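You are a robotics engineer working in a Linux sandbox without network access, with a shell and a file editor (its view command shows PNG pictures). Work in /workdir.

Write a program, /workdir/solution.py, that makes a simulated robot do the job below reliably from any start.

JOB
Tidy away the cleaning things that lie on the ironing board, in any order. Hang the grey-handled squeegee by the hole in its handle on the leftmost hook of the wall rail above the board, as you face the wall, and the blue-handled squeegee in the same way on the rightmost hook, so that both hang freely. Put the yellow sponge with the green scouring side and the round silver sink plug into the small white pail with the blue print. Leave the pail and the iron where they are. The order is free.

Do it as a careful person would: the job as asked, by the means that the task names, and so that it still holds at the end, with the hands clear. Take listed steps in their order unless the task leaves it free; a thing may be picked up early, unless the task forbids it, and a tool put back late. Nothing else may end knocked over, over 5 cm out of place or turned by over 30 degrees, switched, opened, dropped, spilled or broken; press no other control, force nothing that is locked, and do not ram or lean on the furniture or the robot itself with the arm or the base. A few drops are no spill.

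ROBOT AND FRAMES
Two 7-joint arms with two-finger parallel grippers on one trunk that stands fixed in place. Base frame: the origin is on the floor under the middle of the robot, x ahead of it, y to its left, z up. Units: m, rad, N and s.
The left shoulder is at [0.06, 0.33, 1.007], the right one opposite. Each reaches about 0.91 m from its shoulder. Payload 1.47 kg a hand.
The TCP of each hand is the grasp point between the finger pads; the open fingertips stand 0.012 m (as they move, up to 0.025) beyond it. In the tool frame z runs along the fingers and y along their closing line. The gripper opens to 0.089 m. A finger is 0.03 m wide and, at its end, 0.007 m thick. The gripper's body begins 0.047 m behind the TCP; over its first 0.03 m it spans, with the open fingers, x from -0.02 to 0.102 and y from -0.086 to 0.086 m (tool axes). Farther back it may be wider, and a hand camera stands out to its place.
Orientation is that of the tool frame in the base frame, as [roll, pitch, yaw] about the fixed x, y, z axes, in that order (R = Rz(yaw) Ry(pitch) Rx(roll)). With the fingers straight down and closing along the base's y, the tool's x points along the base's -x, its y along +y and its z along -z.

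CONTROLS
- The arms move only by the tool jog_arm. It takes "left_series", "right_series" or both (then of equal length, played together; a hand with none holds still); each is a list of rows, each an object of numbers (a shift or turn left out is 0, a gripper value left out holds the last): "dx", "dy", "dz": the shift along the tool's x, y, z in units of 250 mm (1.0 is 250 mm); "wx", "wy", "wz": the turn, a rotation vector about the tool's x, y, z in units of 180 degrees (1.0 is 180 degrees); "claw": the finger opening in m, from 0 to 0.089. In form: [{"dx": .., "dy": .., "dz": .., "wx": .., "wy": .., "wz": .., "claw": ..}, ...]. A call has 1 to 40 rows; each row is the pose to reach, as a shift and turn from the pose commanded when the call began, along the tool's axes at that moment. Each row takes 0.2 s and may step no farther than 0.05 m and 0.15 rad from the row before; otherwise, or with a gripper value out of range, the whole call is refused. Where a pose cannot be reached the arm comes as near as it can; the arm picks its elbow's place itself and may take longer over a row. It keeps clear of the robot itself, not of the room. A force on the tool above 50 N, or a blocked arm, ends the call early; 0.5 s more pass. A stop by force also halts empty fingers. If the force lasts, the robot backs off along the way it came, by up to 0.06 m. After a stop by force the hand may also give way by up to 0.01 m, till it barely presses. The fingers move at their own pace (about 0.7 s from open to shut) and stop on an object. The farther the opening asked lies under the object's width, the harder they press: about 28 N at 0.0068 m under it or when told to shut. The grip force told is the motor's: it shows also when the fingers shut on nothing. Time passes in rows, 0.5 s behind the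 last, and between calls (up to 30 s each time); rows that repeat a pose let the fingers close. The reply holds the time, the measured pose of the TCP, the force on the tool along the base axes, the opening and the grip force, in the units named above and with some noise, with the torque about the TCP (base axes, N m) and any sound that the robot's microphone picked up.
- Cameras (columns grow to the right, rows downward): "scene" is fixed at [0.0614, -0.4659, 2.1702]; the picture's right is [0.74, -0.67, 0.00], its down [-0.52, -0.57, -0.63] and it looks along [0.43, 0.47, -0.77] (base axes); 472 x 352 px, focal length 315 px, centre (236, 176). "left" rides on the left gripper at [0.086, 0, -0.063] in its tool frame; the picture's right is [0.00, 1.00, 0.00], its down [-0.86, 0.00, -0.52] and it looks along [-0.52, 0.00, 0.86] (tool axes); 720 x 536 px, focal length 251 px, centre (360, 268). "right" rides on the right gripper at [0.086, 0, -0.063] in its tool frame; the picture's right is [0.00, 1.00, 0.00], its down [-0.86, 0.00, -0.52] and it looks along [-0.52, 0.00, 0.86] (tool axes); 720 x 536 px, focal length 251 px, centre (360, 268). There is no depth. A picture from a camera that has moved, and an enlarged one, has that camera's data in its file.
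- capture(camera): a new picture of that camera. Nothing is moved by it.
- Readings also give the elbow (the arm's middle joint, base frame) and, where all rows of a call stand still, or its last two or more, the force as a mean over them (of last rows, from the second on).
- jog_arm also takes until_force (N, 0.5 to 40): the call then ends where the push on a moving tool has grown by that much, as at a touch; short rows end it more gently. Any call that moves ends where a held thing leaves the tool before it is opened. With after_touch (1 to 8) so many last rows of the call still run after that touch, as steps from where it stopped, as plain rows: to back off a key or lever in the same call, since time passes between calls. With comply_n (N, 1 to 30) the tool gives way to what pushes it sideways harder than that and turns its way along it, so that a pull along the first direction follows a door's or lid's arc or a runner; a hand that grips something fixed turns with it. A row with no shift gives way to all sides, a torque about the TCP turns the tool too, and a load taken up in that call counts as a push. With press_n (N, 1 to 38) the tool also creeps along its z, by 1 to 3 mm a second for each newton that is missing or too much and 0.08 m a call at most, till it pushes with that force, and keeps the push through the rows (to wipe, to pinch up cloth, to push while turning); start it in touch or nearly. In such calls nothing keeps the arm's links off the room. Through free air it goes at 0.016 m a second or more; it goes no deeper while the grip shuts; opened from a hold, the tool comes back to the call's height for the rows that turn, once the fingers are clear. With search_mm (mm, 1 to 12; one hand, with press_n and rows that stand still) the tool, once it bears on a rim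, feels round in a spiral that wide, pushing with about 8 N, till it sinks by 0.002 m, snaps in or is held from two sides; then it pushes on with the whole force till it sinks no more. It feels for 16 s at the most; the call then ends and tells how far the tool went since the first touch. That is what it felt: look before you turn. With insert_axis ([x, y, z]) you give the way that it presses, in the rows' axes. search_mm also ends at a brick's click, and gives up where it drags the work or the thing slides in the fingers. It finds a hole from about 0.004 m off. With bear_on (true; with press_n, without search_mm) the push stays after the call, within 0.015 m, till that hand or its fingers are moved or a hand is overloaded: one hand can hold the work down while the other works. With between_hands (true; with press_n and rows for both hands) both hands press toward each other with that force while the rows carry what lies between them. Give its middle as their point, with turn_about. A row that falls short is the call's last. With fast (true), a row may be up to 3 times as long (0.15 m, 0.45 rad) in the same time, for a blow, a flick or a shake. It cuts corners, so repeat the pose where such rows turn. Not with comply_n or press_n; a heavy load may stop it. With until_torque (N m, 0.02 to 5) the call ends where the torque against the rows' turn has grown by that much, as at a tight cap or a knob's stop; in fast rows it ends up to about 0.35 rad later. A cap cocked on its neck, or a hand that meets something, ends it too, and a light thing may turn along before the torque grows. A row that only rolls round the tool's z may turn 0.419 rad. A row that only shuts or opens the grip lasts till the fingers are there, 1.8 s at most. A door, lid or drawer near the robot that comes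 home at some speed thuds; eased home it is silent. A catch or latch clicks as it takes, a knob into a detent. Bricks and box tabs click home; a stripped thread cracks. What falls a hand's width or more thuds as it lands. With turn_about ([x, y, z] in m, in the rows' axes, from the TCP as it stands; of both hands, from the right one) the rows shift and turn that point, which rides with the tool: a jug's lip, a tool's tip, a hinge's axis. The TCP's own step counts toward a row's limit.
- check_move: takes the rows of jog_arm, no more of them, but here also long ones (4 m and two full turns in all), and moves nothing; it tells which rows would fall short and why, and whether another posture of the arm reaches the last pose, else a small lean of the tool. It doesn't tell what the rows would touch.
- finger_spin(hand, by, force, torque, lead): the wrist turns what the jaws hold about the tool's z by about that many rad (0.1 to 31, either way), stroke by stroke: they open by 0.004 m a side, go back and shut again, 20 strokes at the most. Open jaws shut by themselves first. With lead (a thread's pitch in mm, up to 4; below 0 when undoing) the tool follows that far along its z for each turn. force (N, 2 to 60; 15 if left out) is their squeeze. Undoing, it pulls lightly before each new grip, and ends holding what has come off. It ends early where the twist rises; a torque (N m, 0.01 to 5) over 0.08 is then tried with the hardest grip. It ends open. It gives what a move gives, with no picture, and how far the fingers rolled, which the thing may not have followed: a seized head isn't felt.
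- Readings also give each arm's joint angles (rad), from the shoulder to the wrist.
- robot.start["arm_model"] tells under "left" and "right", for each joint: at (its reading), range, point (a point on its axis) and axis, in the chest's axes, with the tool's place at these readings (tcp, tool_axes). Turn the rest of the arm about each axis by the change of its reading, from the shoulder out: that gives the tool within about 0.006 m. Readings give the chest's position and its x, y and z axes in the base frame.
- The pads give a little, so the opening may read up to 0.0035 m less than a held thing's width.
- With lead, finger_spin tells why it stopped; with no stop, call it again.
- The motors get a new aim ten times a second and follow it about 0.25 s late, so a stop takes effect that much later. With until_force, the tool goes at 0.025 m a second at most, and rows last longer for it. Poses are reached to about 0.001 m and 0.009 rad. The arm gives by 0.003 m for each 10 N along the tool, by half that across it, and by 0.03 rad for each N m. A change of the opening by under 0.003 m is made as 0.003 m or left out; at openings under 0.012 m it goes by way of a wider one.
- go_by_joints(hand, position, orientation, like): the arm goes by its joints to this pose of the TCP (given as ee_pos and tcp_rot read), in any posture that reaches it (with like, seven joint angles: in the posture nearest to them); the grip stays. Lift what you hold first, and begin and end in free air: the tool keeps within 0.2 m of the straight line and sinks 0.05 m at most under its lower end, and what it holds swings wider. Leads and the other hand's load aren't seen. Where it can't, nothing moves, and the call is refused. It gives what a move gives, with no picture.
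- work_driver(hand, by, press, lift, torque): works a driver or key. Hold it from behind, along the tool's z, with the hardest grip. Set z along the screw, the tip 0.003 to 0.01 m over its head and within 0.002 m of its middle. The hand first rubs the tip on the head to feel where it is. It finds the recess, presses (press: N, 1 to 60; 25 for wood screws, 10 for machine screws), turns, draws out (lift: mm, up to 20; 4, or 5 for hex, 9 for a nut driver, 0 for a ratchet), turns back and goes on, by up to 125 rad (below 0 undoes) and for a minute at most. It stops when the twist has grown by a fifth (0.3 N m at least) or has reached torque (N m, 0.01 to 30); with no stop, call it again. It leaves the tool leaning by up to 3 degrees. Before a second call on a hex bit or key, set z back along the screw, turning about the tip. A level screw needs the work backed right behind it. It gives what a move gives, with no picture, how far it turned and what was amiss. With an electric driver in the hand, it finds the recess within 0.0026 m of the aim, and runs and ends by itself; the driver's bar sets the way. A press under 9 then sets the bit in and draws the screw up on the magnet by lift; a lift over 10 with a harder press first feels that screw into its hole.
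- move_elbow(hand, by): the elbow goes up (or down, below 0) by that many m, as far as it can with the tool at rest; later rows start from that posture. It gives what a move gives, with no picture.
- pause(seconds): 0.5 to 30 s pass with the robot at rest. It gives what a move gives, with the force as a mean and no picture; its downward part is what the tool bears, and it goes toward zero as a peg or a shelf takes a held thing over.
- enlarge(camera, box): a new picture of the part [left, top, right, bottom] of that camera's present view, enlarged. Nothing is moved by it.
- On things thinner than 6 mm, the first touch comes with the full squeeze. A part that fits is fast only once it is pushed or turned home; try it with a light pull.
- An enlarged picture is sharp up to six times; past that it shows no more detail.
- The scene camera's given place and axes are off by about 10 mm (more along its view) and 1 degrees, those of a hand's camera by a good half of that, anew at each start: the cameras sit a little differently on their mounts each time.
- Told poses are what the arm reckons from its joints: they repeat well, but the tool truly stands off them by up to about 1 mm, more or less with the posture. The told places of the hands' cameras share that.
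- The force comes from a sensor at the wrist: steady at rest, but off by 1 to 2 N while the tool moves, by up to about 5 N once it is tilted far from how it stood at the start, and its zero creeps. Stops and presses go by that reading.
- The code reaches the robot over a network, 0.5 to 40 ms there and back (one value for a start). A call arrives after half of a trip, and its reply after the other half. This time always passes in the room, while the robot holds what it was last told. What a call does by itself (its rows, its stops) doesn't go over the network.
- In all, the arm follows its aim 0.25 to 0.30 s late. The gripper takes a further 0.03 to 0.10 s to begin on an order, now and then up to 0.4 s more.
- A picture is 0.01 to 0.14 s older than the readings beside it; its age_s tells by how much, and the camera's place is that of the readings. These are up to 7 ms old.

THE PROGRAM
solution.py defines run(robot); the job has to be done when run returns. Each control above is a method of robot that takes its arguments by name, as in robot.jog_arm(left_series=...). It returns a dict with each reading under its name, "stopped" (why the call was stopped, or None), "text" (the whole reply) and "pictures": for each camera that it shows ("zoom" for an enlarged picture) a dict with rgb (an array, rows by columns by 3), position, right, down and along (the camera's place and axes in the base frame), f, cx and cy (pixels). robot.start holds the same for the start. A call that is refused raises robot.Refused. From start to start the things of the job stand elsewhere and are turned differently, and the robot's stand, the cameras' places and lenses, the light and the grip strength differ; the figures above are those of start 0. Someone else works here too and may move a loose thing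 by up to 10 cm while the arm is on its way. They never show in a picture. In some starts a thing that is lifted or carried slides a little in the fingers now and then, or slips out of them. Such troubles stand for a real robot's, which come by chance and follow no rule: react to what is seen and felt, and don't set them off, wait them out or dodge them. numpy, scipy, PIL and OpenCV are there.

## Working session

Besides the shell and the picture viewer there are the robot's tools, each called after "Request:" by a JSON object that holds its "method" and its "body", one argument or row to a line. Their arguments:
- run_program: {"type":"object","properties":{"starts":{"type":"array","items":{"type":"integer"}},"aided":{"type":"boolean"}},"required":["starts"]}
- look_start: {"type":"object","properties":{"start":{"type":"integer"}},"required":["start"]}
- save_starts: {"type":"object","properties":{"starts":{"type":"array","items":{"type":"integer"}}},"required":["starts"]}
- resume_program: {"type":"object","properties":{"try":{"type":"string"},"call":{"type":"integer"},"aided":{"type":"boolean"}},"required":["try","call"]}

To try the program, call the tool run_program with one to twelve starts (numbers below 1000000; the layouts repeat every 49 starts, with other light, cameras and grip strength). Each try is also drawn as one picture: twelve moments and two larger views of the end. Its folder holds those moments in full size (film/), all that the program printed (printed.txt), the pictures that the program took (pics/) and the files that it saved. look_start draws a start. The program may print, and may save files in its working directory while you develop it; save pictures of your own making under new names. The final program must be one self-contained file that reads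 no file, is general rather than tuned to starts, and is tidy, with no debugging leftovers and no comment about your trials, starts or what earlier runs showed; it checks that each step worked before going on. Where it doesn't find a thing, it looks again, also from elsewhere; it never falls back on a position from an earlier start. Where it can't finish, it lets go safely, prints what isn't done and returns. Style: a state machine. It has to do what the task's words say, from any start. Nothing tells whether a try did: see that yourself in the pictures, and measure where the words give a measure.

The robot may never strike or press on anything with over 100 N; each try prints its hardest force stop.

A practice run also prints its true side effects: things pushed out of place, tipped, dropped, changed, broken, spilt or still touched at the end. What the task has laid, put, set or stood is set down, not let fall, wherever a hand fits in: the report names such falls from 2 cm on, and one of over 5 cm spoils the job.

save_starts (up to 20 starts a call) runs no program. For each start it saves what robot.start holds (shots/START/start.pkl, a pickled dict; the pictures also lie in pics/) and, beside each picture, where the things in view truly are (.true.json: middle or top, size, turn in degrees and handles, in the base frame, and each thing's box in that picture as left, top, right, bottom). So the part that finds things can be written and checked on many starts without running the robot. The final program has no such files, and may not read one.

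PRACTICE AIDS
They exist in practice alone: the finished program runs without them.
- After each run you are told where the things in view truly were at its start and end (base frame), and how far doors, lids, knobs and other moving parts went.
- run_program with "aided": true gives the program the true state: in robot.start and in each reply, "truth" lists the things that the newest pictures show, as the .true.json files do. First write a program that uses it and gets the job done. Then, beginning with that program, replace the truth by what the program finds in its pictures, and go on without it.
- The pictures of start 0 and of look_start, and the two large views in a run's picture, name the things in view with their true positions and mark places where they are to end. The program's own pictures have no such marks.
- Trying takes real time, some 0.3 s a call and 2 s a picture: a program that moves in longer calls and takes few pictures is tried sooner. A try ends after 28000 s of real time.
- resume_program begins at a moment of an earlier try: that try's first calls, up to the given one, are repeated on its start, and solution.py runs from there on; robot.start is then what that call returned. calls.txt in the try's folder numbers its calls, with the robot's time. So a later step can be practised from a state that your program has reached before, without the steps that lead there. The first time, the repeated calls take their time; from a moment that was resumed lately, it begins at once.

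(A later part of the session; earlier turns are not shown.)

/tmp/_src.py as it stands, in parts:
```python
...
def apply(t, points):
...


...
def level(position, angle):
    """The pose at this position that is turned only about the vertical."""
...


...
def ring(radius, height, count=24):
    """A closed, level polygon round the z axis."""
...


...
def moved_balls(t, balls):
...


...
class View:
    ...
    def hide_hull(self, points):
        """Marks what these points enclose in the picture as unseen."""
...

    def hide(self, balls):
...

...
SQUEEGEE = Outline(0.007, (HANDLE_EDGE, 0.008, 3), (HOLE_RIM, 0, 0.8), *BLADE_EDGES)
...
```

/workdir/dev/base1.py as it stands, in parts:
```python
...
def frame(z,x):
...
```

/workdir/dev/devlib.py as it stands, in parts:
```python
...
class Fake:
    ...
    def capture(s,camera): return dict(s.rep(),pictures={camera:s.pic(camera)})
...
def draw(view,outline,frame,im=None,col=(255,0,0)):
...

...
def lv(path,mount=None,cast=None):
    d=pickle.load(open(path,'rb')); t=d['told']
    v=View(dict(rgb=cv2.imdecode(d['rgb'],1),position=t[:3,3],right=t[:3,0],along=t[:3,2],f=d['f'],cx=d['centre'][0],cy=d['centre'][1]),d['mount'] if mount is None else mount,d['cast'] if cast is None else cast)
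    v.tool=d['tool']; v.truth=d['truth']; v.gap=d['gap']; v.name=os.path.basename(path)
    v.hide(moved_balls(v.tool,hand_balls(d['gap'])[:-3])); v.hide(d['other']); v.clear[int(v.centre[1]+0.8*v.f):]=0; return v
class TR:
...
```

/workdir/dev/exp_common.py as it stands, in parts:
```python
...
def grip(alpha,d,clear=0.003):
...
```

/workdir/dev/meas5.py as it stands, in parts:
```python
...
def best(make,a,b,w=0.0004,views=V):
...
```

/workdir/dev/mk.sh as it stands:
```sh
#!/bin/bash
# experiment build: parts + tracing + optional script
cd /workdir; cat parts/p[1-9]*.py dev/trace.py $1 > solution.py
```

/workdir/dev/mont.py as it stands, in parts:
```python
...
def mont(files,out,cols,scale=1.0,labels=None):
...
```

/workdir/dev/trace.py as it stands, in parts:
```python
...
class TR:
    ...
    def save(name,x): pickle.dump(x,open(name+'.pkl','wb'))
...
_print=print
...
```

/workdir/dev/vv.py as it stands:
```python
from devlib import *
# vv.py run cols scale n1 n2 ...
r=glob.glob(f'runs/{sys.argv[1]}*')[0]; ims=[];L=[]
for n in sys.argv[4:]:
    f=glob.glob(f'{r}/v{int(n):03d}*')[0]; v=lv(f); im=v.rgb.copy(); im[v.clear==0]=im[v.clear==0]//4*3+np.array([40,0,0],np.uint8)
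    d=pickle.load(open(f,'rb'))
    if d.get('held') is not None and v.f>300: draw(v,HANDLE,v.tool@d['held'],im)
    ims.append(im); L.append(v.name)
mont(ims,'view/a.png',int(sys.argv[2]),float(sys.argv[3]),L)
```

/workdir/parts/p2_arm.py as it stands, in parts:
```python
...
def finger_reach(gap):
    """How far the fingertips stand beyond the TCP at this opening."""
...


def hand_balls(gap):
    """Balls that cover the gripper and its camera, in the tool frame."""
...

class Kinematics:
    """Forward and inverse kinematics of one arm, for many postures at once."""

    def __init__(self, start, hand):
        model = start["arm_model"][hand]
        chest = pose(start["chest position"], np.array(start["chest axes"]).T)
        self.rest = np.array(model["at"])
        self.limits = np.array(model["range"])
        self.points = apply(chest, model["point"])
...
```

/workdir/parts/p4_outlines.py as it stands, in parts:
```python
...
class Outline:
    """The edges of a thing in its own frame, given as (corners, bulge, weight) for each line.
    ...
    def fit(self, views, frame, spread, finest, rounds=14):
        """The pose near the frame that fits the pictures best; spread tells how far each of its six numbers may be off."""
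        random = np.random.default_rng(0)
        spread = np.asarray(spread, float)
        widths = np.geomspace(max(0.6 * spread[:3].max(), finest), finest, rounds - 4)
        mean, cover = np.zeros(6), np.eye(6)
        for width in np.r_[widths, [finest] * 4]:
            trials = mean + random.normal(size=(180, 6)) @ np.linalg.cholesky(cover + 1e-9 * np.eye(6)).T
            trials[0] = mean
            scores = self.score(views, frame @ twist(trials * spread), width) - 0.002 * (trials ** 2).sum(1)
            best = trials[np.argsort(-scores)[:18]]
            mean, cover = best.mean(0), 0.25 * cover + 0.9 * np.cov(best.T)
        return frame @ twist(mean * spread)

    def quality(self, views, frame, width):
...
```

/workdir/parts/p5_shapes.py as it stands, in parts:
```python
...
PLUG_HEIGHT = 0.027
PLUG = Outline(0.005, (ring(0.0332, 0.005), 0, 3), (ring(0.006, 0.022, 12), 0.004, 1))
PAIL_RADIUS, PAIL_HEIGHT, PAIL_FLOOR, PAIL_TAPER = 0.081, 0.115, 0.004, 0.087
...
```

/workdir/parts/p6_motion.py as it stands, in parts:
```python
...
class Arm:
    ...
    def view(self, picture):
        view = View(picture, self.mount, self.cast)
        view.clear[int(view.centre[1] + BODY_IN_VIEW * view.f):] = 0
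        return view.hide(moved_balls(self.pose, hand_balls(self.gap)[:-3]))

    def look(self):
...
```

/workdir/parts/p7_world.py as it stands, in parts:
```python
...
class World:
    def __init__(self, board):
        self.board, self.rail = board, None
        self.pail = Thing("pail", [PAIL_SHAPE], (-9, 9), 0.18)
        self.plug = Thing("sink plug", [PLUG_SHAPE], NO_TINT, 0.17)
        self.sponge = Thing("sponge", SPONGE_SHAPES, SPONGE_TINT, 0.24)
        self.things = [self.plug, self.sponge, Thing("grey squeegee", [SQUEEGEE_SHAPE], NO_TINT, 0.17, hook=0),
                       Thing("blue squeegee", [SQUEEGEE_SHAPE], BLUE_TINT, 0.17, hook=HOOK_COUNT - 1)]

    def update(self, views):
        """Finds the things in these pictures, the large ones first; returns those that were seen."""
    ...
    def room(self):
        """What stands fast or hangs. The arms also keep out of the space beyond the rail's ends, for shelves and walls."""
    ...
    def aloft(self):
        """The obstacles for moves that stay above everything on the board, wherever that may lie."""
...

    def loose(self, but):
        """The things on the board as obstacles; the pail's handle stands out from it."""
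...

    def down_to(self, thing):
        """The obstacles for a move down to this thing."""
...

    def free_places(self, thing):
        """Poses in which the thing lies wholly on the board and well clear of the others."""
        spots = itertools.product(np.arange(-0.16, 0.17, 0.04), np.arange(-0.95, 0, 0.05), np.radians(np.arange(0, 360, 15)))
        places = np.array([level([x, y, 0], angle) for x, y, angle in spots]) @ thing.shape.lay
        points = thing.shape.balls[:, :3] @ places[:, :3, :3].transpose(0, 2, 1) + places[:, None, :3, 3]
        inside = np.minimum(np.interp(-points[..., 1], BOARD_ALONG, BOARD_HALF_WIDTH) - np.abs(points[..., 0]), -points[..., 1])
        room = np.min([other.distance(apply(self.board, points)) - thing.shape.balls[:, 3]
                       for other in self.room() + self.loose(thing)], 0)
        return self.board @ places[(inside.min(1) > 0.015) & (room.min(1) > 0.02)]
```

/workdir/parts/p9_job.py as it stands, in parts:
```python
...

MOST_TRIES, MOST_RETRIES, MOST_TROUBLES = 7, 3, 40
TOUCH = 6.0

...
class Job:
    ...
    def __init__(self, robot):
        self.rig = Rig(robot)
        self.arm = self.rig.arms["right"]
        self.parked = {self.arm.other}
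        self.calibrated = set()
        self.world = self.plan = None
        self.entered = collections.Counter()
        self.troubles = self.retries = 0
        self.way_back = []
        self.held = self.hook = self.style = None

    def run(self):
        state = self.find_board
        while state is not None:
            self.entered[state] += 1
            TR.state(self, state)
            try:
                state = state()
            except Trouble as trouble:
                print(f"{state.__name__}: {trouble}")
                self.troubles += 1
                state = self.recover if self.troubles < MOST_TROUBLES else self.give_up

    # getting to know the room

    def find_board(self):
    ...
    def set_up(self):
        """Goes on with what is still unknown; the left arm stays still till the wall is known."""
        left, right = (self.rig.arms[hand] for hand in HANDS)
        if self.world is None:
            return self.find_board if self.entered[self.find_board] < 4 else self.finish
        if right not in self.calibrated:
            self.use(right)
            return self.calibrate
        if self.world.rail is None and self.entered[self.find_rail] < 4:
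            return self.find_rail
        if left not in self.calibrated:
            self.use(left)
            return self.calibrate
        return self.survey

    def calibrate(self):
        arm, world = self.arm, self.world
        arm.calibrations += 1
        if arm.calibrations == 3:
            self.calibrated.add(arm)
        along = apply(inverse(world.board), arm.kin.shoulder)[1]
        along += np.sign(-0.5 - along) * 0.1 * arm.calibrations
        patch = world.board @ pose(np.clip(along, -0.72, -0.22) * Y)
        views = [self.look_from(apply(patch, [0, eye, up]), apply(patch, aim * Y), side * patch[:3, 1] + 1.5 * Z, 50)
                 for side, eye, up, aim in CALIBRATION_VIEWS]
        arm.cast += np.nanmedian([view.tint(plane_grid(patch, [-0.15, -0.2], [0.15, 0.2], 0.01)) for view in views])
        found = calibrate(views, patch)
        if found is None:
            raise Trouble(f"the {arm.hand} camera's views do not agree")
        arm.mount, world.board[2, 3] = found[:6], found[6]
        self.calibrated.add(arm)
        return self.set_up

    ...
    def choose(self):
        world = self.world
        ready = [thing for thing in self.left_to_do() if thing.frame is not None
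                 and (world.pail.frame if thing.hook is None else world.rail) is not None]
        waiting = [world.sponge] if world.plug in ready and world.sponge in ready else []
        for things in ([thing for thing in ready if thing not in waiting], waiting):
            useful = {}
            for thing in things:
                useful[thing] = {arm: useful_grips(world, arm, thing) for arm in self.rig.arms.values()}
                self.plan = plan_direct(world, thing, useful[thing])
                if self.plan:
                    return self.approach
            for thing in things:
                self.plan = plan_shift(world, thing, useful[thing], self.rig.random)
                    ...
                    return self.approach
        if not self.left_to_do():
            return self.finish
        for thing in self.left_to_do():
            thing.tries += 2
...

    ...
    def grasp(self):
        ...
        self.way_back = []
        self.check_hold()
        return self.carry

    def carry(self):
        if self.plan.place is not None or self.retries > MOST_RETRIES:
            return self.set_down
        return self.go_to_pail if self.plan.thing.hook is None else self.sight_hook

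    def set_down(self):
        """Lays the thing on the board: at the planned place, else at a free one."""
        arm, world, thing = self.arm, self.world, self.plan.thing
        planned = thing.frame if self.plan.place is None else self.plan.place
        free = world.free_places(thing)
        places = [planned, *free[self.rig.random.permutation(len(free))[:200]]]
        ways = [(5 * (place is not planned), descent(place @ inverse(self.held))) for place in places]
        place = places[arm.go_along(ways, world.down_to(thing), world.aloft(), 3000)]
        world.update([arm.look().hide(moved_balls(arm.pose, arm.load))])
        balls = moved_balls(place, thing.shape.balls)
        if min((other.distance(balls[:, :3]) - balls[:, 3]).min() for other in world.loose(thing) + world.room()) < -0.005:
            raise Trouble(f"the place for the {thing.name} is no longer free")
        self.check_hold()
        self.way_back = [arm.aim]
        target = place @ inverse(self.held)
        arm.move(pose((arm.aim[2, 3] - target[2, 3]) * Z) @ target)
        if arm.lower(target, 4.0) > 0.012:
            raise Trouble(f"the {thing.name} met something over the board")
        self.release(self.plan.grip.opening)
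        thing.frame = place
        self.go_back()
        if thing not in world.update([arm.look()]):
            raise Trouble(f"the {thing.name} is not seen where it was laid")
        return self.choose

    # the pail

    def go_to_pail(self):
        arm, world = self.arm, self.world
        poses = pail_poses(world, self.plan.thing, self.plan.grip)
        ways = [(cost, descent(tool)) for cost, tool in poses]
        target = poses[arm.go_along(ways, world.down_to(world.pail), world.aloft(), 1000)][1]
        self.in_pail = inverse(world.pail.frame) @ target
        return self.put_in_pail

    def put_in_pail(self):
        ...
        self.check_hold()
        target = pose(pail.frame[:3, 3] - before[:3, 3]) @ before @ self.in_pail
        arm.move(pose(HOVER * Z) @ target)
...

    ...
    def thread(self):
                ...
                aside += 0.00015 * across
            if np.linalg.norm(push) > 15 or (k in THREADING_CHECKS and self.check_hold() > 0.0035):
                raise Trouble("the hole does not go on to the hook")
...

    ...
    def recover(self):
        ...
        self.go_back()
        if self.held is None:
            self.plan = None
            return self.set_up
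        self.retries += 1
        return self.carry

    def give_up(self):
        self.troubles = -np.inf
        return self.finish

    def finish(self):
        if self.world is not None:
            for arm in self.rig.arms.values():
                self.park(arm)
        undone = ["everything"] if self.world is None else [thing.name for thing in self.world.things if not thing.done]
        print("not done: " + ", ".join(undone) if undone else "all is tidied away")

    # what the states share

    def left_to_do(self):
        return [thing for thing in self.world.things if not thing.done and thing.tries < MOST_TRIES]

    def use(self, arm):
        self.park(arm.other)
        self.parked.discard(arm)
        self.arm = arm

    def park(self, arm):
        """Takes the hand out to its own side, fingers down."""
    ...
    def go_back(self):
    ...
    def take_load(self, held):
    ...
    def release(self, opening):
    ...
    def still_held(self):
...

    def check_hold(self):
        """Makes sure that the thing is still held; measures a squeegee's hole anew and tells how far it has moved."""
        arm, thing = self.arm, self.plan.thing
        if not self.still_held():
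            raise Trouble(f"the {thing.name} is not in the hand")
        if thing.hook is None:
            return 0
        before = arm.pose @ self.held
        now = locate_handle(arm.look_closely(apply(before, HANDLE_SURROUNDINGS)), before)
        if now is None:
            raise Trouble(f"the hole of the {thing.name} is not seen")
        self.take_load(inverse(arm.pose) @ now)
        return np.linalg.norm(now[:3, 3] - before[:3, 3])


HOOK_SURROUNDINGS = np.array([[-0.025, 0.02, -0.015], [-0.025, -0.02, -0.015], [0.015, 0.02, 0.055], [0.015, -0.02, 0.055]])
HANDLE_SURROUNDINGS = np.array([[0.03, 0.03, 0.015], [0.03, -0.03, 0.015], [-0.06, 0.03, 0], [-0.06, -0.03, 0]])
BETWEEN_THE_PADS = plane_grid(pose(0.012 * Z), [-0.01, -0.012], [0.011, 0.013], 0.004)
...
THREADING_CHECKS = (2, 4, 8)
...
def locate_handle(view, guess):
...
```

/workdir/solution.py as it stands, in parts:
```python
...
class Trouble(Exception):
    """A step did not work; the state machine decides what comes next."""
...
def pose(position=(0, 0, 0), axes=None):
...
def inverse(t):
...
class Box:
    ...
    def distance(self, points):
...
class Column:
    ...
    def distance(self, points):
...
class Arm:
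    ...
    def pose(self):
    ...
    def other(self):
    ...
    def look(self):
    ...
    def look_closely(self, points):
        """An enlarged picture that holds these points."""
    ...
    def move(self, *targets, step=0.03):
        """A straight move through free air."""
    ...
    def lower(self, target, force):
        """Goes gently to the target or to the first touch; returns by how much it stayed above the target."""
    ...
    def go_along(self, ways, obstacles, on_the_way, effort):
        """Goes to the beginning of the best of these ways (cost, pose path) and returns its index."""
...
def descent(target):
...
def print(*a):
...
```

```bash
cd /workdir && python - <<'E'
import re
p='parts/p4_outlines.py'; s=open(p).read()
s=s.replace('''        widths = np.geomspace(max(0.6 * spread[:3].max(), finest), finest, rounds - 4)
''','''        widths = np.geomspace(max(0.3 * spread[:3].max(), finest), finest, rounds - 4)
''')
s=s.replace('''            best = trials[np.argsort(-scores)[:18]]
            mean, cover = best.mean(0), 0.25 * cover + 0.9 * np.cov(best.T)
''','''            best = trials[np.argsort(-scores)[:18]]
            mean = np.average(best, axis=0, weights=0.8 ** np.arange(18))
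            cover = 0.25 * cover + 0.9 * np.cov(best.T)
''')
open(p,'w').write(s)
p='parts/p5_shapes.py'; s=open(p).read()
s=s.replace("PLUG = Outline(0.005, (ring(0.0332, 0.005), 0, 3), (ring(0.006, 0.022, 12), 0.004, 1))","PLUG = Outline(0.005, (ring(0.0335, 0.004), 0, 3), (ring(0.0272, 0.007), 0, 1.2), (ring(0.006, 0.022, 12), 0.004, 1))")
open(p,'w').write(s)
p='parts/p7_world.py'; s=open(p).read()
s=s.replace('NO_TINT, 0.17)\n        self.sponge','NO_TINT, 0.145)\n        self.sponge')
open(p,'w').write(s)
p='parts/p2_arm.py'; s=open(p).read()
s=s.replace('''class Kinematics:''','''def finger_hulls(gap):
    """Sets of points that enclose the fingers and their levers as the hand's camera sees them, in the tool frame."""
    half, tip = gap / 2, finger_reach(gap)
    finger = [(half - 0.0005, tip + 0.001), (half + 0.009, tip + 0.001), (half + 0.022, tip - 0.04), (half - 0.0005, tip - 0.045)]
    lever = [(half + 0.005, tip - 0.04), (half + 0.028, tip - 0.035), (half + 0.045, -0.06), (0.01 + 0.3 * half, -0.06)]
    return [np.array([[x, side * y, z] for x in (-0.016, 0.016) for y, z in part]) for part in (finger, lever) for side in (1, -1)]


class Kinematics:''')
open(p,'w').write(s)
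p='parts/p6_motion.py'; s=open(p).read()
s=s.replace('''        return view.hide(moved_balls(self.pose, hand_balls(self.gap)[:-3]))
''','''        for hull in finger_hulls(self.gap):
            view.hide_hull(apply(self.pose, hull))
        return view
''')
open(p,'w').write(s)
p='dev/devlib.py'; s=open(p).read()
s=s.replace("v.hide(moved_balls(v.tool,hand_balls(d['gap'])[:-3])); v.hide(d['other'])","[v.hide_hull(apply(v.tool,h)) for h in finger_hulls(d['gap'])]; v.hide(d['other'])")
open(p,'w').write(s)
E
python dev/vv.py 022 2 1 13 19 28 29
```

```text
(no output)
```

View /workdir/view/a.png

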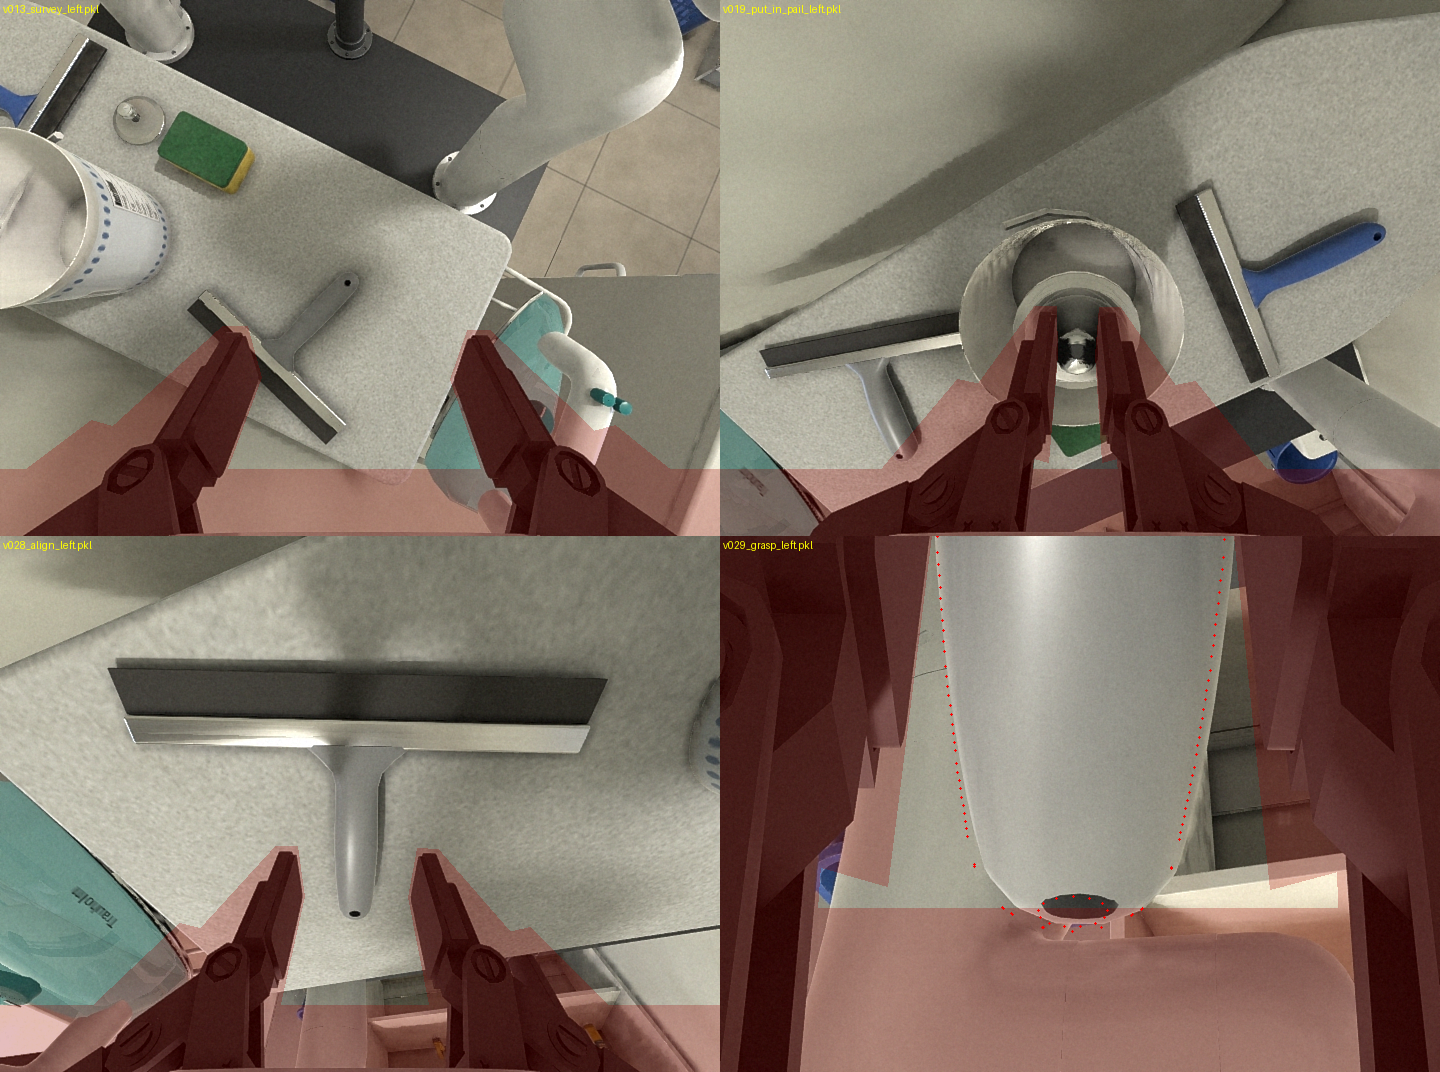

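```bash
cd /workdir && python - <<'E'
p='parts/p2_arm.py'; s=open(p).read()
s=s.replace("(half + 0.022, tip - 0.04)","(half + 0.016, tip - 0.04)").replace("(half + 0.028, tip - 0.035), (half + 0.045, -0.06)","(half + 0.018, tip - 0.035), (half + 0.03, -0.06)")
open(p,'w').write(s)

p='parts/p9_job.py'; s=open(p).read()
def rep(a,b):
    global s
    assert s.count(a)==1,(s.count(a),a)
    s=s.replace(a,b)
rep('''MOST_TRIES, MOST_RETRIES, MOST_TROUBLES = 7, 3, 40
''','''MOST_TRIES, MOST_RETRIES, MOST_TROUBLES = 7, 3, 30
''')
rep('''        self.held = self.hook = self.style = None
''','''        self.held = self.hook = self.style = self.goal = None
''')
rep('''                self.troubles += 1
                state = self.recover if self.troubles < MOST_TROUBLES else self.give_up
''','''                self.troubles += 1
                ending = {self.give_up: self.clear_away, self.clear_away: self.report}
                hopeless = self.troubles >= MOST_TROUBLES or self.retries > 3 * MOST_RETRIES
                state = ending.get(state, self.give_up if hopeless else self.recover)
''')
rep("return self.find_board if self.entered[self.find_board] < 4 else self.finish","return self.find_board if self.entered[self.find_board] < 4 else self.report")
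rep('''        if not self.left_to_do():
            return self.finish
''','''        if not self.left_to_do():
            return self.clear_away
''')
a=s.index('    def carry(self):'); b=s.index('    # the pail')
s=s[:a]+'''    def carry(self):
        if self.plan.place is not None or self.retries > MOST_RETRIES:
            return self.go_to_place
        return self.go_to_pail if self.plan.thing.hook is None else self.sight_hook

    def go_to_place(self):
        """Brings the thing over a free place on the board, the planned one if it can be had."""
        arm, world, thing = self.arm, self.world, self.plan.thing
        planned = thing.frame if self.plan.place is None else self.plan.place
        free = world.free_places(thing)
        places = [planned, *free[self.rig.random.permutation(len(free))[:200]]]
        usable = [place for place in places if world.is_free(place, thing)]
        ways = [(5 * (place is not planned or self.retries % 2), descent(place @ inverse(self.held))) for place in usable]
        self.goal = usable[arm.go_along(ways, world.down_to(thing), world.aloft(), 3000)]
        world.update([arm.look().hide(moved_balls(arm.pose, arm.load))])
        if not world.is_free(self.goal, thing):
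            raise Trouble(f"the place for the {thing.name} is no longer free")
        return self.set_down

    def set_down(self):
        arm, thing = self.arm, self.plan.thing
        self.check_hold()
        self.way_back = [arm.aim]
        target = self.goal @ inverse(self.held)
        arm.move(pose((arm.aim[2, 3] - target[2, 3]) * Z) @ target)
        if arm.lower(target, 4.0) > 0.012:
            raise Trouble(f"the {thing.name} met something over the board")
        self.release(self.plan.grip.opening)
        thing.frame = self.goal
        self.go_back()
        if thing not in self.world.update([arm.look()]):
            raise Trouble(f"the {thing.name} is not seen where it was laid")
        return self.choose

'''+s[b:]
rep("self.in_pail = inverse(world.pail.frame) @ target","self.goal = inverse(world.pail.frame) @ target")
rep("@ before @ self.in_pail","@ before @ self.goal")
rep('''        self.check_hold()
        self.way_back = [arm.aim]
        arm.move(before @ inverse(self.held))
        self.check_hold()
''','''        self.measure_hole()
        self.way_back = [arm.aim]
        arm.move(before @ inverse(self.held))
        self.measure_hole()
''')
rep("(k in THREADING_CHECKS and self.check_hold() > 0.0035)","(k in THREADING_CHECKS and self.measure_hole() > 0.0035)")
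rep('''        arm, world = self.arm, self.world
        hook, grip_pose = world.hook''','''        arm, world = self.arm, self.world
        self.measure_hole()
        hook, grip_pose = world.hook''')
a=s.index('    def give_up(self):'); b=s.index('    # what the states share')
s=s[:a]+'''    def give_up(self):
        """Sets what is still held down on whatever is under it."""
        arm = self.arm
        self.go_back()
        if self.held is not None:
            self.way_back = [arm.aim]
            arm.lower(pose((self.world.board[2, 3] + 0.01 - arm.aim[2, 3]) * Z) @ arm.aim, 4.0)
            self.release(self.plan.grip.opening)
            self.go_back()
        return self.report if self.world is None else self.clear_away

    def clear_away(self):
        for arm in (self.arm, self.arm.other):
            self.park(arm)
        return self.report

    def report(self):
        undone = ["everything"] if self.world is None else [thing.name for thing in self.world.things if not thing.done]
        print("not done: " + ", ".join(undone) if undone else "all is tidied away")

'''+s[b:]
a=s.index('    def check_hold(self):'); b=s.index('HOOK_SURROUNDINGS = ')
s=s[:a]+'''    def check_hold(self):
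        if not self.still_held():
            raise Trouble(f"the {self.plan.thing.name} is not in the hand")

    def measure_hole(self):
        """Finds anew where the squeegee's hole is in the hand and tells how far it has moved."""
        arm = self.arm
        self.check_hold()
        before = arm.pose @ self.held
        now = locate_handle(arm.look_closely(apply(before, HANDLE_SURROUNDINGS)), before)
        if now is None:
            raise Trouble(f"the hole of the {self.plan.thing.name} is not seen")
        self.take_load(inverse(arm.pose) @ now)
        return np.linalg.norm(now[:3, 3] - before[:3, 3])


'''+s[b:]
rep('''        if self.held is None:
            self.plan = None
            return self.set_up
''','''        if self.held is None:
            self.plan, self.retries = None, 0
            return self.set_up
''')
open(p,'w').write(s)

p='parts/p7_world.py'; s=open(p).read()
rep('''    def free_places(self, thing):''','''    def is_free(self, place, thing):
        balls = moved_balls(place, thing.shape.balls)
        return all((other.distance(balls[:, :3]) - balls[:, 3]).min() > -0.005 for other in self.room() + self.loose(thing))

    def free_places(self, thing):''')
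open(p,'w').write(s)
E
bash dev/mk.sh && python -c "import ast;ast.parse(open('/workdir/solution.py').read())"
```

```text
(no output)
```

Request:
{"method": "run_program", "body": {
  "starts": [39,18,30,6],
  "aided": true
}}

```text
start 39: the program ran to its end; ended at 771 s after 521 calls; force stops 0; side effects: none; picture: runs/023_start39/film.png
truly, at the start (base frame, m): plug middle [0.26, -0.136, 0.893], turned -69.0 degrees; yogurt pail middle [0.415, -0.088, 0.937], turned 4.0 degrees; squeegee middle [0.407, 0.19, 0.892], turned -108.0 degrees; left laundry hook rail hook top [0.59, 0.2, 1.555], turned -90.0 degrees; squeegee middle [0.315, -0.313, 0.892], turned -1.0 degrees; right laundry hook rail hook top [0.59, -0.3, 1.555], turned -90.0 degrees; sponge middle [0.262, -0.022, 0.895], turned 89.0 degrees; iron heat dial middle [0.375, 0.468, 0.939], turned to 0.0 degrees (shut 0.0, open 270.0); pail handle middle [0.418, -0.135, 0.949], turned to -0.0 degrees (shut 0.0, open 200.0); iron middle [0.36, 0.468, 0.936], turned 0.0 degrees; wool wash bottle middle [0.406, 0.657, 1.465], turned -117.0 degrees; wool wash bottle middle [0.502, 0.656, 1.465], turned -98.0 degrees
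truly, at the end (base frame, m): plug middle [0.442, -0.103, 0.897], turned -69.0 degrees; yogurt pail middle [0.415, -0.088, 0.937], turned 4.0 degrees; squeegee middle [0.354, 0.066, 0.892], turned -30.0 degrees; left laundry hook rail hook top [0.59, 0.2, 1.555], turned -90.0 degrees; squeegee middle [0.342, -0.34, 0.892], turned -120.0 degrees; right laundry hook rail hook top [0.59, -0.3, 1.555], turned -90.0 degrees; sponge middle [0.411, -0.1, 0.919], turned 127.0 degrees; wool wash bottle middle [0.406, 0.657, 1.465], turned -117.0 degrees; cedar balls box middle [0.397, 0.768, 1.43], turned -93.0 degrees; iron heat dial middle [0.375, 0.468, 0.939], turned to 0.0 degrees (shut 0.0, open 270.0); wool wash bottle middle [0.502, 0.656, 1.465], turned -98.0 degrees; cedar balls box middle [0.477, 0.769, 1.43], turned -89.0 degrees; iron middle [0.36, 0.468, 0.936], turned 0.0 degrees
truly, parts that move: iron heat dial turns from 0 (shut) to 270 (open) degrees: 0 at the start, 0 to 0 on the way, 0 at the end; pail handle turns from 0 (shut) to 200 (open) degrees: -0 at the start, -0 to -0 on the way, -0 at the end
align: the grey squeegee is not where it was
align: the grey squeegee is not where it was
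align: the grey squeegee is not where it was
align: the grey squeegee is not where it was
align: the grey squeegee is not where it was
align: the grey squeegee is not where it was
align: the blue squeegee is not where it was
align: the blue squeegee is not where it was
align: the blue squeegee is not where it was
align: the blue squeegee is not where it was
align: the blue squeegee is not where it was
align: the blue squeegee is not where it was
not done: grey squeegee, blue squeegee

start 18: the program ran to its end; ended at 707 s after 464 calls; force stops 0; side effects: none; picture: runs/023_start18/film.png
truly, at the start (base frame, m): plug middle [0.245, -0.324, 0.893], turned -139.0 degrees; yogurt pail middle [0.592, -0.284, 0.937], turned -134.0 degrees; squeegee middle [0.747, -0.103, 0.892], turned -21.0 degrees; left laundry hook rail hook top [0.7, -0.276, 1.555], turned -135.0 degrees; squeegee middle [0.329, -0.442, 0.892], turned -135.0 degrees; right laundry hook rail hook top [0.346, -0.629, 1.555], turned -135.0 degrees; sponge middle [0.469, -0.094, 0.895], turned 49.0 degrees; pail handle middle [0.558, -0.25, 0.949], turned to -0.0 degrees (shut 0.0, open 200.0); ironing board middle [0.471, -0.3, 0.439], turned -135.0 degrees
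truly, at the end (base frame, m): plug middle [0.613, -0.263, 0.897], turned 130.0 degrees; yogurt pail middle [0.592, -0.284, 0.937], turned -134.0 degrees; squeegee middle [0.614, -0.047, 0.892], turned 30.0 degrees; left laundry hook rail hook top [0.7, -0.276, 1.555], turned -135.0 degrees; squeegee middle [0.336, -0.47, 0.892], turned 151.0 degrees; right laundry hook rail hook top [0.346, -0.629, 1.555], turned -135.0 degrees; sponge middle [0.603, -0.292, 0.919], turned 18.0 degrees
truly, parts that move: pail handle turns from 0 (shut) to 200 (open) degrees: -0 at the start, -0 to -0 on the way, -0 at the end; iron heat dial turns from 0 (shut) to 270 (open) degrees: 0 at the start, 0 to 0 on the way, 0 at the end
put_in_pail: the pail is not seen
align: the grey squeegee is not where it was
align: the grey squeegee is not where it was
align: the grey squeegee is not where it was
align: the grey squeegee is not where it was
align: the grey squeegee is not where it was
align: the grey squeegee is not where it was
align: the blue squeegee is not where it was
align: the blue squeegee is not where it was
align: the blue squeegee is not where it was
align: the blue squeegee is not where it was
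align: the blue squeegee is not where it was
align: the blue squeegee is not where it was
not done: grey squeegee, blue squeegee

start 30: the program ran to its end; ended at 728 s after 523 calls; force stops 0; side effects: none; picture: runs/023_start30/film.png
truly, at the start (base frame, m): plug middle [0.256, -0.13, 0.893], turned -90.0 degrees; yogurt pail middle [0.492, -0.048, 0.937], turned -175.0 degrees; squeegee middle [0.47, 0.237, 0.892], turned -111.0 degrees; left laundry hook rail hook top [0.79, 0.1, 1.555], turned -90.0 degrees; squeegee middle [0.354, -0.281, 0.892], turned -180.0 degrees; right laundry hook rail hook top [0.79, -0.4, 1.555], turned -90.0 degrees; sponge middle [0.271, -0.025, 0.895], turned 82.0 degrees; iron heat dial middle [0.391, 0.479, 0.939], turned to 0.0 degrees (shut 0.0, open 270.0); iron middle [0.376, 0.479, 0.936], turned 0.0 degrees; wool wash bottle middle [0.606, 0.557, 1.465], turned -117.0 degrees
truly, at the end (base frame, m): plug middle [0.479, -0.023, 0.897], turned 150.0 degrees; yogurt pail middle [0.492, -0.048, 0.937], turned -175.0 degrees; squeegee middle [0.33, 0.17, 0.892], turned -89.0 degrees; left laundry hook rail hook top [0.79, 0.1, 1.555], turned -90.0 degrees; squeegee middle [0.354, -0.281, 0.892], turned -180.0 degrees; right laundry hook rail hook top [0.79, -0.4, 1.555], turned -90.0 degrees; sponge middle [0.504, -0.043, 0.915], turned 65.0 degrees; iron heat dial middle [0.391, 0.479, 0.939], turned to 0.0 degrees (shut 0.0, open 270.0); iron middle [0.376, 0.479, 0.936], turned 0.0 degrees
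truly, parts that move: iron heat dial turns from 0 (shut) to 270 (open) degrees: 0 at the start, 0 to 0 on the way, 0 at the end; pail handle turns from 0 (shut) to 200 (open) degrees: -0 at the start, -0 to -0 on the way, -0 at the end
align: the blue squeegee is not where it was
align: the blue squeegee is not where it was
align: the blue squeegee is not where it was
align: the blue squeegee is not where it was
align: the blue squeegee is not where it was
align: the blue squeegee is not where it was
align: the blue squeegee is not where it was
align: the grey squeegee is not where it was
align: the grey squeegee is not where it was
align: the grey squeegee is not where it was
align: the grey squeegee is not where it was
align: the grey squeegee is not where it was
align: the grey squeegee is not where it was
not done: grey squeegee, blue squeegee

start 6: the program ran to its end; ended at 906 s after 601 calls; force stops 3, the hardest at 90 N; side effects: none; picture: runs/023_start6/film.png
truly, at the start (base frame, m): plug middle [0.24, 0.034, 0.893], turned -90.0 degrees; yogurt pail middle [0.442, 0.163, 0.937], turned 6.0 degrees; squeegee middle [0.351, 0.415, 0.892], turned 179.0 degrees; left laundry hook rail hook top [0.59, 0.2, 1.555], turned -90.0 degrees; squeegee middle [0.348, -0.128, 0.892], turned 174.0 degrees; right laundry hook rail hook top [0.59, -0.3, 1.555], turned -90.0 degrees; sponge middle [0.22, 0.148, 0.895], turned 35.0 degrees; pail handle middle [0.447, 0.116, 0.949], turned to -0.0 degrees (shut 0.0, open 200.0); wool wash bottle middle [0.406, 0.657, 1.465], turned -117.0 degrees; wool wash bottle middle [0.502, 0.656, 1.465], turned -98.0 degrees; iron heat dial middle [0.375, 0.643, 0.939], turned to 0.0 degrees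 (shut 0.0, open 270.0)
truly, at the end (base frame, m): yogurt pail middle [0.442, 0.163, 0.937], turned 6.0 degrees; squeegee middle [0.351, 0.415, 0.892], turned 179.0 degrees; left laundry hook rail hook top [0.59, 0.2, 1.555], turned -90.0 degrees; squeegee middle [0.348, -0.128, 0.892], turned 174.0 degrees; right laundry hook rail hook top [0.59, -0.3, 1.555], turned -90.0 degrees; sponge middle [0.443, 0.168, 0.921], turned -87.0 degrees; wool wash bottle middle [0.406, 0.657, 1.465], turned -117.0 degrees; cedar balls box middle [0.397, 0.768, 1.43], turned -93.0 degrees; wool wash bottle middle [0.502, 0.656, 1.465], turned -98.0 degrees; cedar balls box middle [0.477, 0.769, 1.43], turned -89.0 degrees; iron middle [0.36, 0.643, 0.936], turned 0.0 degrees
truly, parts that move: pail handle turns from 0 (shut) to 200 (open) degrees: -0 at the start, -0 to -0 on the way, -0 at the end; iron heat dial turns from 0 (shut) to 270 (open) degrees: 0 at the start, 0 to 0 on the way, 0 at the end
align: the grey squeegee is not where it was
align: the grey squeegee is not where it was
align: the grey squeegee is not where it was
align: the grey squeegee is not where it was
align: the grey squeegee is not where it was
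align: the grey squeegee is not where it was
align: the grey squeegee is not where it was
align: the blue squeegee is not where it was
approach: the right arm was stopped on its way: stopped (right hand): the force on the tool passed its limit at 64 N (the readings are from after the stop); the commanded pose is now the measured one
survey: the right arm was stopped on its way: stopped (right hand): the held thing left the tool; the commanded pose is now the measured one
align: the blue squeegee is not where it was
align: the blue squeegee is not where it was
align: the blue squeegee is not where it was
approach: the right arm was stopped on its way: stopped (right hand): the force on the tool passed its limit at 90 N (the readings are from after the stop); the commanded pose is now the measured one
approach: the right arm was stopped on its way: stopped (right hand): the force on the tool passed its limit at 68 N (the readings are from after the stop); the commanded pose is now the measured one
not done: grey squeegee, blue squeegee
```

```bash
cd /workdir; grep -n -A14 "approach.*squeegee" runs/023_start39/log.txt | sed -n 1,75p; echo ======; grep -n -B12 -A3 "stopped" runs/023_start6/log.txt | grep -v found | head -90
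```

```text
89:> approach t=184 call 116 grey squeegee left lean 0 cost 1.9 shift
90-> align t=198 call 119
91-    view 27
92-    found pail q0.00 [ 0.4154 -0.0807] -0 
93-    found blue squeegee q0.00 [ 0.3126 -0.3906] -91 
94-    found grey squeegee q0.30 [0.331 0.214] 162 
95-    view 28
96-    found pail q0.00 [ 0.416  -0.0887] -0 
97-    found blue squeegee q0.00 [ 0.3126 -0.3906] -91 
98-    found grey squeegee q0.34 [0.3327 0.2137] 162 
99-> grasp t=206 call 125
100-  # gap 0.0288 27.8
101-> carry t=212 call 129
102-> go_to_place t=212 call 129
103-    view 29
--
112:> approach t=229 call 138 grey squeegee left lean 54 cost 0.6 
113-> align t=240 call 143
114-    view 31
115-    found pail q0.45 [ 0.4156 -0.0887] -0 
116-    found blue squeegee q0.26 [ 0.3123 -0.3898] -92 
117-    found grey squeegee q0.20 [ 0.3155 -0.0028] -120 
118-    view 32
119-    found pail q0.26 [ 0.4143 -0.0898] -0 
120-    found blue squeegee q0.20 [ 0.312  -0.3884] -92 
121-    found grey squeegee q0.12 [ 0.3153 -0.0023] -120 
122-!! align: the grey squeegee is not where it was
123-> recover t=245 call 147
124-> set_up t=248 call 149
125-> survey t=248 call 149
126-    view 33
--
135:> approach t=268 call 167 grey squeegee left lean 54 cost 0.9 
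136-> align t=283 call 175
137-    view 37
138-    found pail q0.44 [ 0.4154 -0.0894] -0 
139-    found blue squeegee q0.25 [ 0.3123 -0.3904] -92 
140-    found grey squeegee q0.20 [ 0.3157 -0.003 ] -120 
141-    view 38
142-    found pail q0.26 [ 0.4144 -0.0896] -0 
143-    found blue squeegee q0.21 [ 0.3115 -0.3879] -92 
144-    found grey squeegee q0.13 [ 0.3152 -0.0018] -120 
145-!! align: the grey squeegee is not where it was
146-> recover t=289 call 179
147-> set_up t=292 call 181
148-> survey t=292 call 181
149-    view 39
--
158:> approach t=310 call 197 grey squeegee left lean 54 cost 0.8 
159-> align t=323 call 204
160-    view 43
161-    found pail q0.44 [ 0.4152 -0.0894] -0 
162-    found blue squeegee q0.25 [ 0.3109 -0.3912] -92 
163-    found grey squeegee q0.20 [ 0.315  -0.0035] -120 
164-    view 44
165-    found pail q0.26 [ 0.4143 -0.0893] -0 
166-    found blue squeegee q0.20 [ 0.3115 -0.3876] -92 
167-    found grey squeegee q0.11 [ 0.3153 -0.0021] -120 
168-!! align: the grey squeegee is not where it was
169-> recover t=328 call 208
170-> set_up t=331 call 210
171-> survey t=331 call 210
172-    view 45
--
181:> approach t=349 call 227 grey squeegee left lean 54 cost 0.9 
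182-> align t=365 call 236
183-    view 49
184-    found pail q0.45 [ 0.4157 -0.0885] -0 
185-    found blue squeegee q0.25 [ 0.3129 -0.3892] -92 
186-    found grey squeegee q0.20 [ 0.316  -0.0029] -120 
187-    view 50
188-    found pail q0.25 [ 0.4142 -0.0891] -0 
189-    found blue squeegee q0.20 [ 0.3127 -0.3885] -92 
190-    found grey squeegee q0.13 [ 0.3158 -0.0019] -120 
191-!! align: the grey squeegee is not where it was
======
238-> set_up t=551 call 367
239-> survey t=551 call 367
240-    view 65
241-    view 66
242-    view 67
243-    view 68
247-> check_pail t=588 call 393
248-> choose t=588 call 393
249-> approach t=588 call 393 blue squeegee right lean 48 cost 1.3 
250:   stopped: stopped (right hand): the force on the tool passed its limit at 64 N (the readings are from after the stop); the commanded pose is now the measured one
251:!! approach: the right arm was stopped on its way: stopped (right hand): the force on the tool passed its limit at 64 N (the readings are from after the stop); the commanded pose is now the measured one
252-> recover t=602 call 400
253-> set_up t=602 call 400
254-> survey t=602 call 400
255:   stopped: stopped (right hand): the held thing left the tool; the commanded pose is now the measured one
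256:!! survey: the right arm was stopped on its way: stopped (right hand): the held thing left the tool; the commanded pose is now the measured one
257-> recover t=603 call 401
258-> set_up t=603 call 401
259-> survey t=603 call 401
--
327-> set_up t=781 call 518
328-> survey t=781 call 518
329-    view 87
330-    view 88
331-    view 89
332-    view 90
336-> check_pail t=809 call 537
337-> choose t=809 call 537
338-> approach t=809 call 537 blue squeegee right lean 54 cost 1.1 
339:   stopped: stopped (right hand): the force on the tool passed its limit at 90 N (the readings are from after the stop); the commanded pose is now the measured one
340:!! approach: the right arm was stopped on its way: stopped (right hand): the force on the tool passed its limit at 90 N (the readings are from after the stop); the commanded pose is now the measured one
341-> recover t=826 call 544
342-> set_up t=826 call 544
343-> survey t=826 call 544
344-    view 91
345-    view 92
346-    view 93
347-    view 94
351-> check_pail t=857 call 568
352-> choose t=857 call 568
353-> approach t=857 call 568 blue squeegee right lean 54 cost 1.1 
354:   stopped: stopped (right hand): the force on the tool passed its limit at 68 N (the readings are from after the stop); the commanded pose is now the measured one
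355:!! approach: the right arm was stopped on its way: stopped (right hand): the force on the tool passed its limit at 68 N (the readings are from after the stop); the commanded pose is now the measured one
356-> recover t=872 call 577
357-> set_up t=872 call 577
358-> survey t=872 call 577
```

```bash
cd /workdir && cat > dev/vs.py <<'E'
from devlib import *
# vs.py run cols scale n... : views with the true outlines drawn
r=glob.glob(f'runs/{sys.argv[1]}*')[0]; ims=[];L=[]
for n in sys.argv[4:]:
    f=glob.glob(f'{r}/v{int(n):03d}*')[0]; v=lv(f); im=v.rgb.copy(); im[v.clear==0]=im[v.clear==0]//4*3+np.array([40,0,0],np.uint8)
    for x in v.truth or []:
        if x['name']=='squeegee' and x.get('tilt',0)<10: draw(v,SQUEEGEE,level([*x['centre'][:2],.893],np.radians(x['yaw']-90))@pose([0.078,0,0]),im)
    ims.append(im); L.append(v.name)
mont(ims,'view/a.png',int(sys.argv[2]),float(sys.argv[3]),L)
E
python dev/vs.py 023_start39 2 1 31 32; sed -n 392,403p runs/023_start6/calls.txt | cut -c1-420;  sed -n 540,547p runs/023_start6/calls.txt | cut -c1-420
```

```text
392 588.0 s go_by_joints
393 588.0 s capture
394 591.7 s go_by_joints
395 593.2 s go_by_joints
396 594.5 s go_by_joints
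397 595.6 s go_by_joints
398 597.1 s jog_arm
399 599.1 s go_by_joints
400 601.9 s go_by_joints
401 603.2 s go_by_joints
402 604.8 s go_by_joints
403 606.2 s go_by_joints
540 818.5 s go_by_joints
541 820.5 s go_by_joints
542 822.0 s jog_arm
543 823.8 s go_by_joints
544 825.8 s go_by_joints
545 827.1 s go_by_joints
546 828.1 s go_by_joints
547 829.4 s go_by_joints
```

View /workdir/view/a.png

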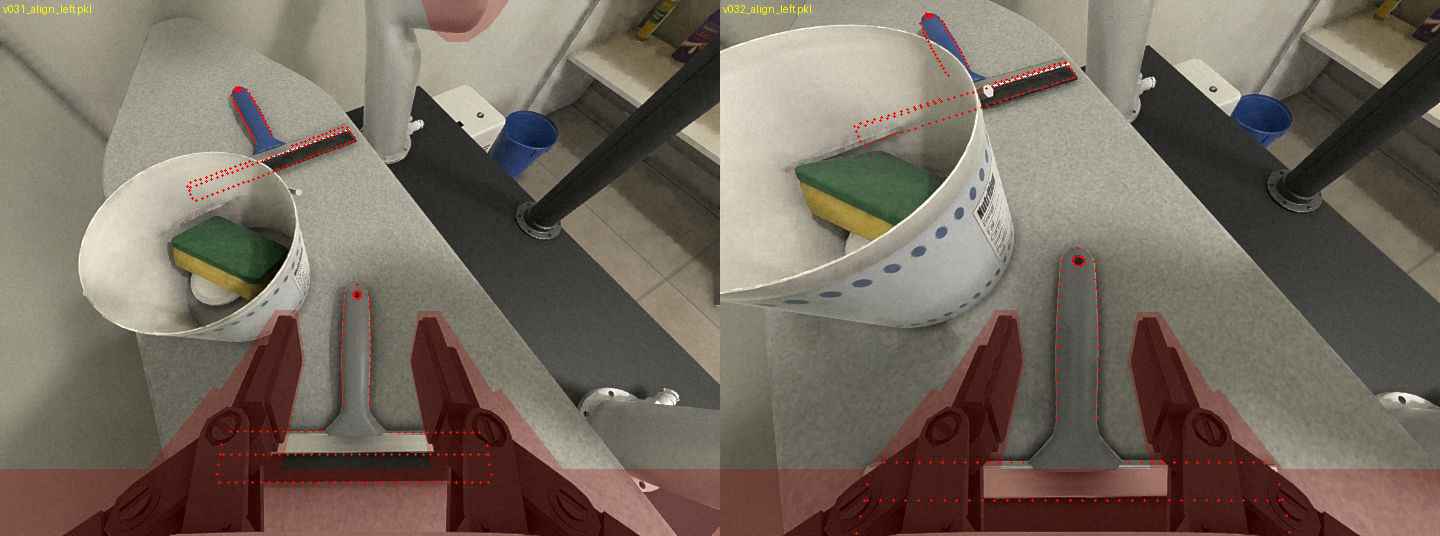

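```bash
cd /workdir && cat > dev/peek.py <<'E'

def run(robot):
    s=robot.start
    for k in s:
        if k.startswith(('left_','right_')) or k in('stopped','clock'): _print(k,s[k])
    from PIL import Image
    for c in('scene','left','right'):
        Image.fromarray(robot.capture(camera=c)['pictures'][c]['rgb']).save(f'peek_{c}.png')
E
bash dev/mk.sh dev/peek.py
```

```text
(no output)
```

Request:
{"method": "resume_program", "body": {
  "try": "023_start6",
  "call": 400
}}

```text
start 6: the program ran to its end; ended at 602 s after 3 calls; force stops 1, the hardest at 64 N; side effects: none; picture: runs/024_start6/film.png
truly, at the start (base frame, m): plug middle [0.24, 0.034, 0.893], turned -90.0 degrees; yogurt pail middle [0.442, 0.163, 0.937], turned 6.0 degrees; squeegee middle [0.351, 0.415, 0.892], turned 179.0 degrees; left laundry hook rail hook top [0.59, 0.2, 1.555], turned -90.0 degrees; squeegee middle [0.348, -0.128, 0.892], turned 174.0 degrees; right laundry hook rail hook top [0.59, -0.3, 1.555], turned -90.0 degrees; sponge middle [0.22, 0.148, 0.895], turned 35.0 degrees; pail handle middle [0.447, 0.116, 0.949], turned to -0.0 degrees (shut 0.0, open 200.0); wool wash bottle middle [0.406, 0.657, 1.465], turned -117.0 degrees; wool wash bottle middle [0.502, 0.656, 1.465], turned -98.0 degrees; iron heat dial middle [0.375, 0.643, 0.939], turned to 0.0 degrees (shut 0.0, open 270.0)
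truly, at the end (base frame, m): yogurt pail middle [0.442, 0.163, 0.937], turned 6.0 degrees; squeegee middle [0.351, 0.415, 0.892], turned 179.0 degrees; left laundry hook rail hook top [0.59, 0.2, 1.555], turned -90.0 degrees; squeegee middle [0.348, -0.128, 0.892], turned 174.0 degrees; right laundry hook rail hook top [0.59, -0.3, 1.555], turned -90.0 degrees; sponge middle [0.443, 0.168, 0.921], turned -87.0 degrees; wool wash bottle middle [0.406, 0.657, 1.465], turned -117.0 degrees; cedar balls box middle [0.397, 0.768, 1.43], turned -93.0 degrees; iron heat dial middle [0.375, 0.643, 0.939], turned to 0.0 degrees (shut 0.0, open 270.0); wool wash bottle middle [0.502, 0.656, 1.465], turned -98.0 degrees; cedar balls box middle [0.477, 0.769, 1.43], turned -89.0 degrees; iron middle [0.36, 0.643, 0.936], turned 0.0 degrees
truly, parts that move: pail handle turns from 0 (shut) to 200 (open) degrees: -0 at the start, -0 to -0 on the way, -0 at the end; iron heat dial turns from 0 (shut) to 270 (open) degrees: 0 at the start, 0 to 0 on the way, 0 at the end
stopped stopped (right hand): the force on the tool passed its limit at 64 N (the readings are from after the stop); the commanded pose is now the measured one
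clock 601.9
left_ee_pos [0.1439, 0.5653, 1.247]
left_tcp_rot [3.139, 0.002, -1.916]
left_ft_force [-1.0, 0.4, 0.1]
left_ft_torque [-0.02, -0.13, -0.02]
left_finger_gap 0.0529
left_finger_force 0.0
left_joint angles [0.869, -1.115, -0.424, 1.566, -0.707, 2.536, -1.855]
left_elbow [-0.08, 0.5291, 1.1789]
right_ee_pos [0.6307, -0.5082, 1.4703]
right_tcp_rot [1.422, -0.138, 1.26]
right_ft_force [-13.8, -1.1, 3.2]
right_ft_torque [0.08, 0.13, 0.4]
right_finger_gap 0.058
right_finger_force 5.3
right_joint angles [0.88, -0.232, -1.136, 1.515, -1.665, 0.052, 0.01]
right_elbow [0.0679, -0.396, 1.2971]
```

```bash
cd /workdir && python dev/mont.py view/a.png 3 0.9 runs/024_start6/peek_scene.png runs/024_start6/peek_right.png runs/024_start6/peek_left.png; grep -n "rail\|calibration" runs/023_start6/log.txt; sed -n 249,252p runs/023_start6/log.txt | cut -c1-100
```

```text
10:  # calibration 516 6 [  9.    3.1  -2.3   8.6   0.4  -7.  879.1] 0.14
12:> find_rail t=24 call 19
15:  # rail [0.34 0.34 0.34 0.1  0.09 0.34 0.27 0.3  0.27 0.3  0.27 0.3  0.08 0.09 0.08 0.09 0.27 0.3 ]
22:  # calibration 357 6 [ -3.2   2.2  -0.8   6.8   2.7   3.6 878.7] 0.15
> approach t=588 call 393 blue squeegee right lean 48 cost 1.3 
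   stopped: stopped (right hand): the force on the tool passed its limit at 64 N (the readings are f
!! approach: the right arm was stopped on its way: stopped (right hand): the force on the tool passe
> recover t=602 call 400
```

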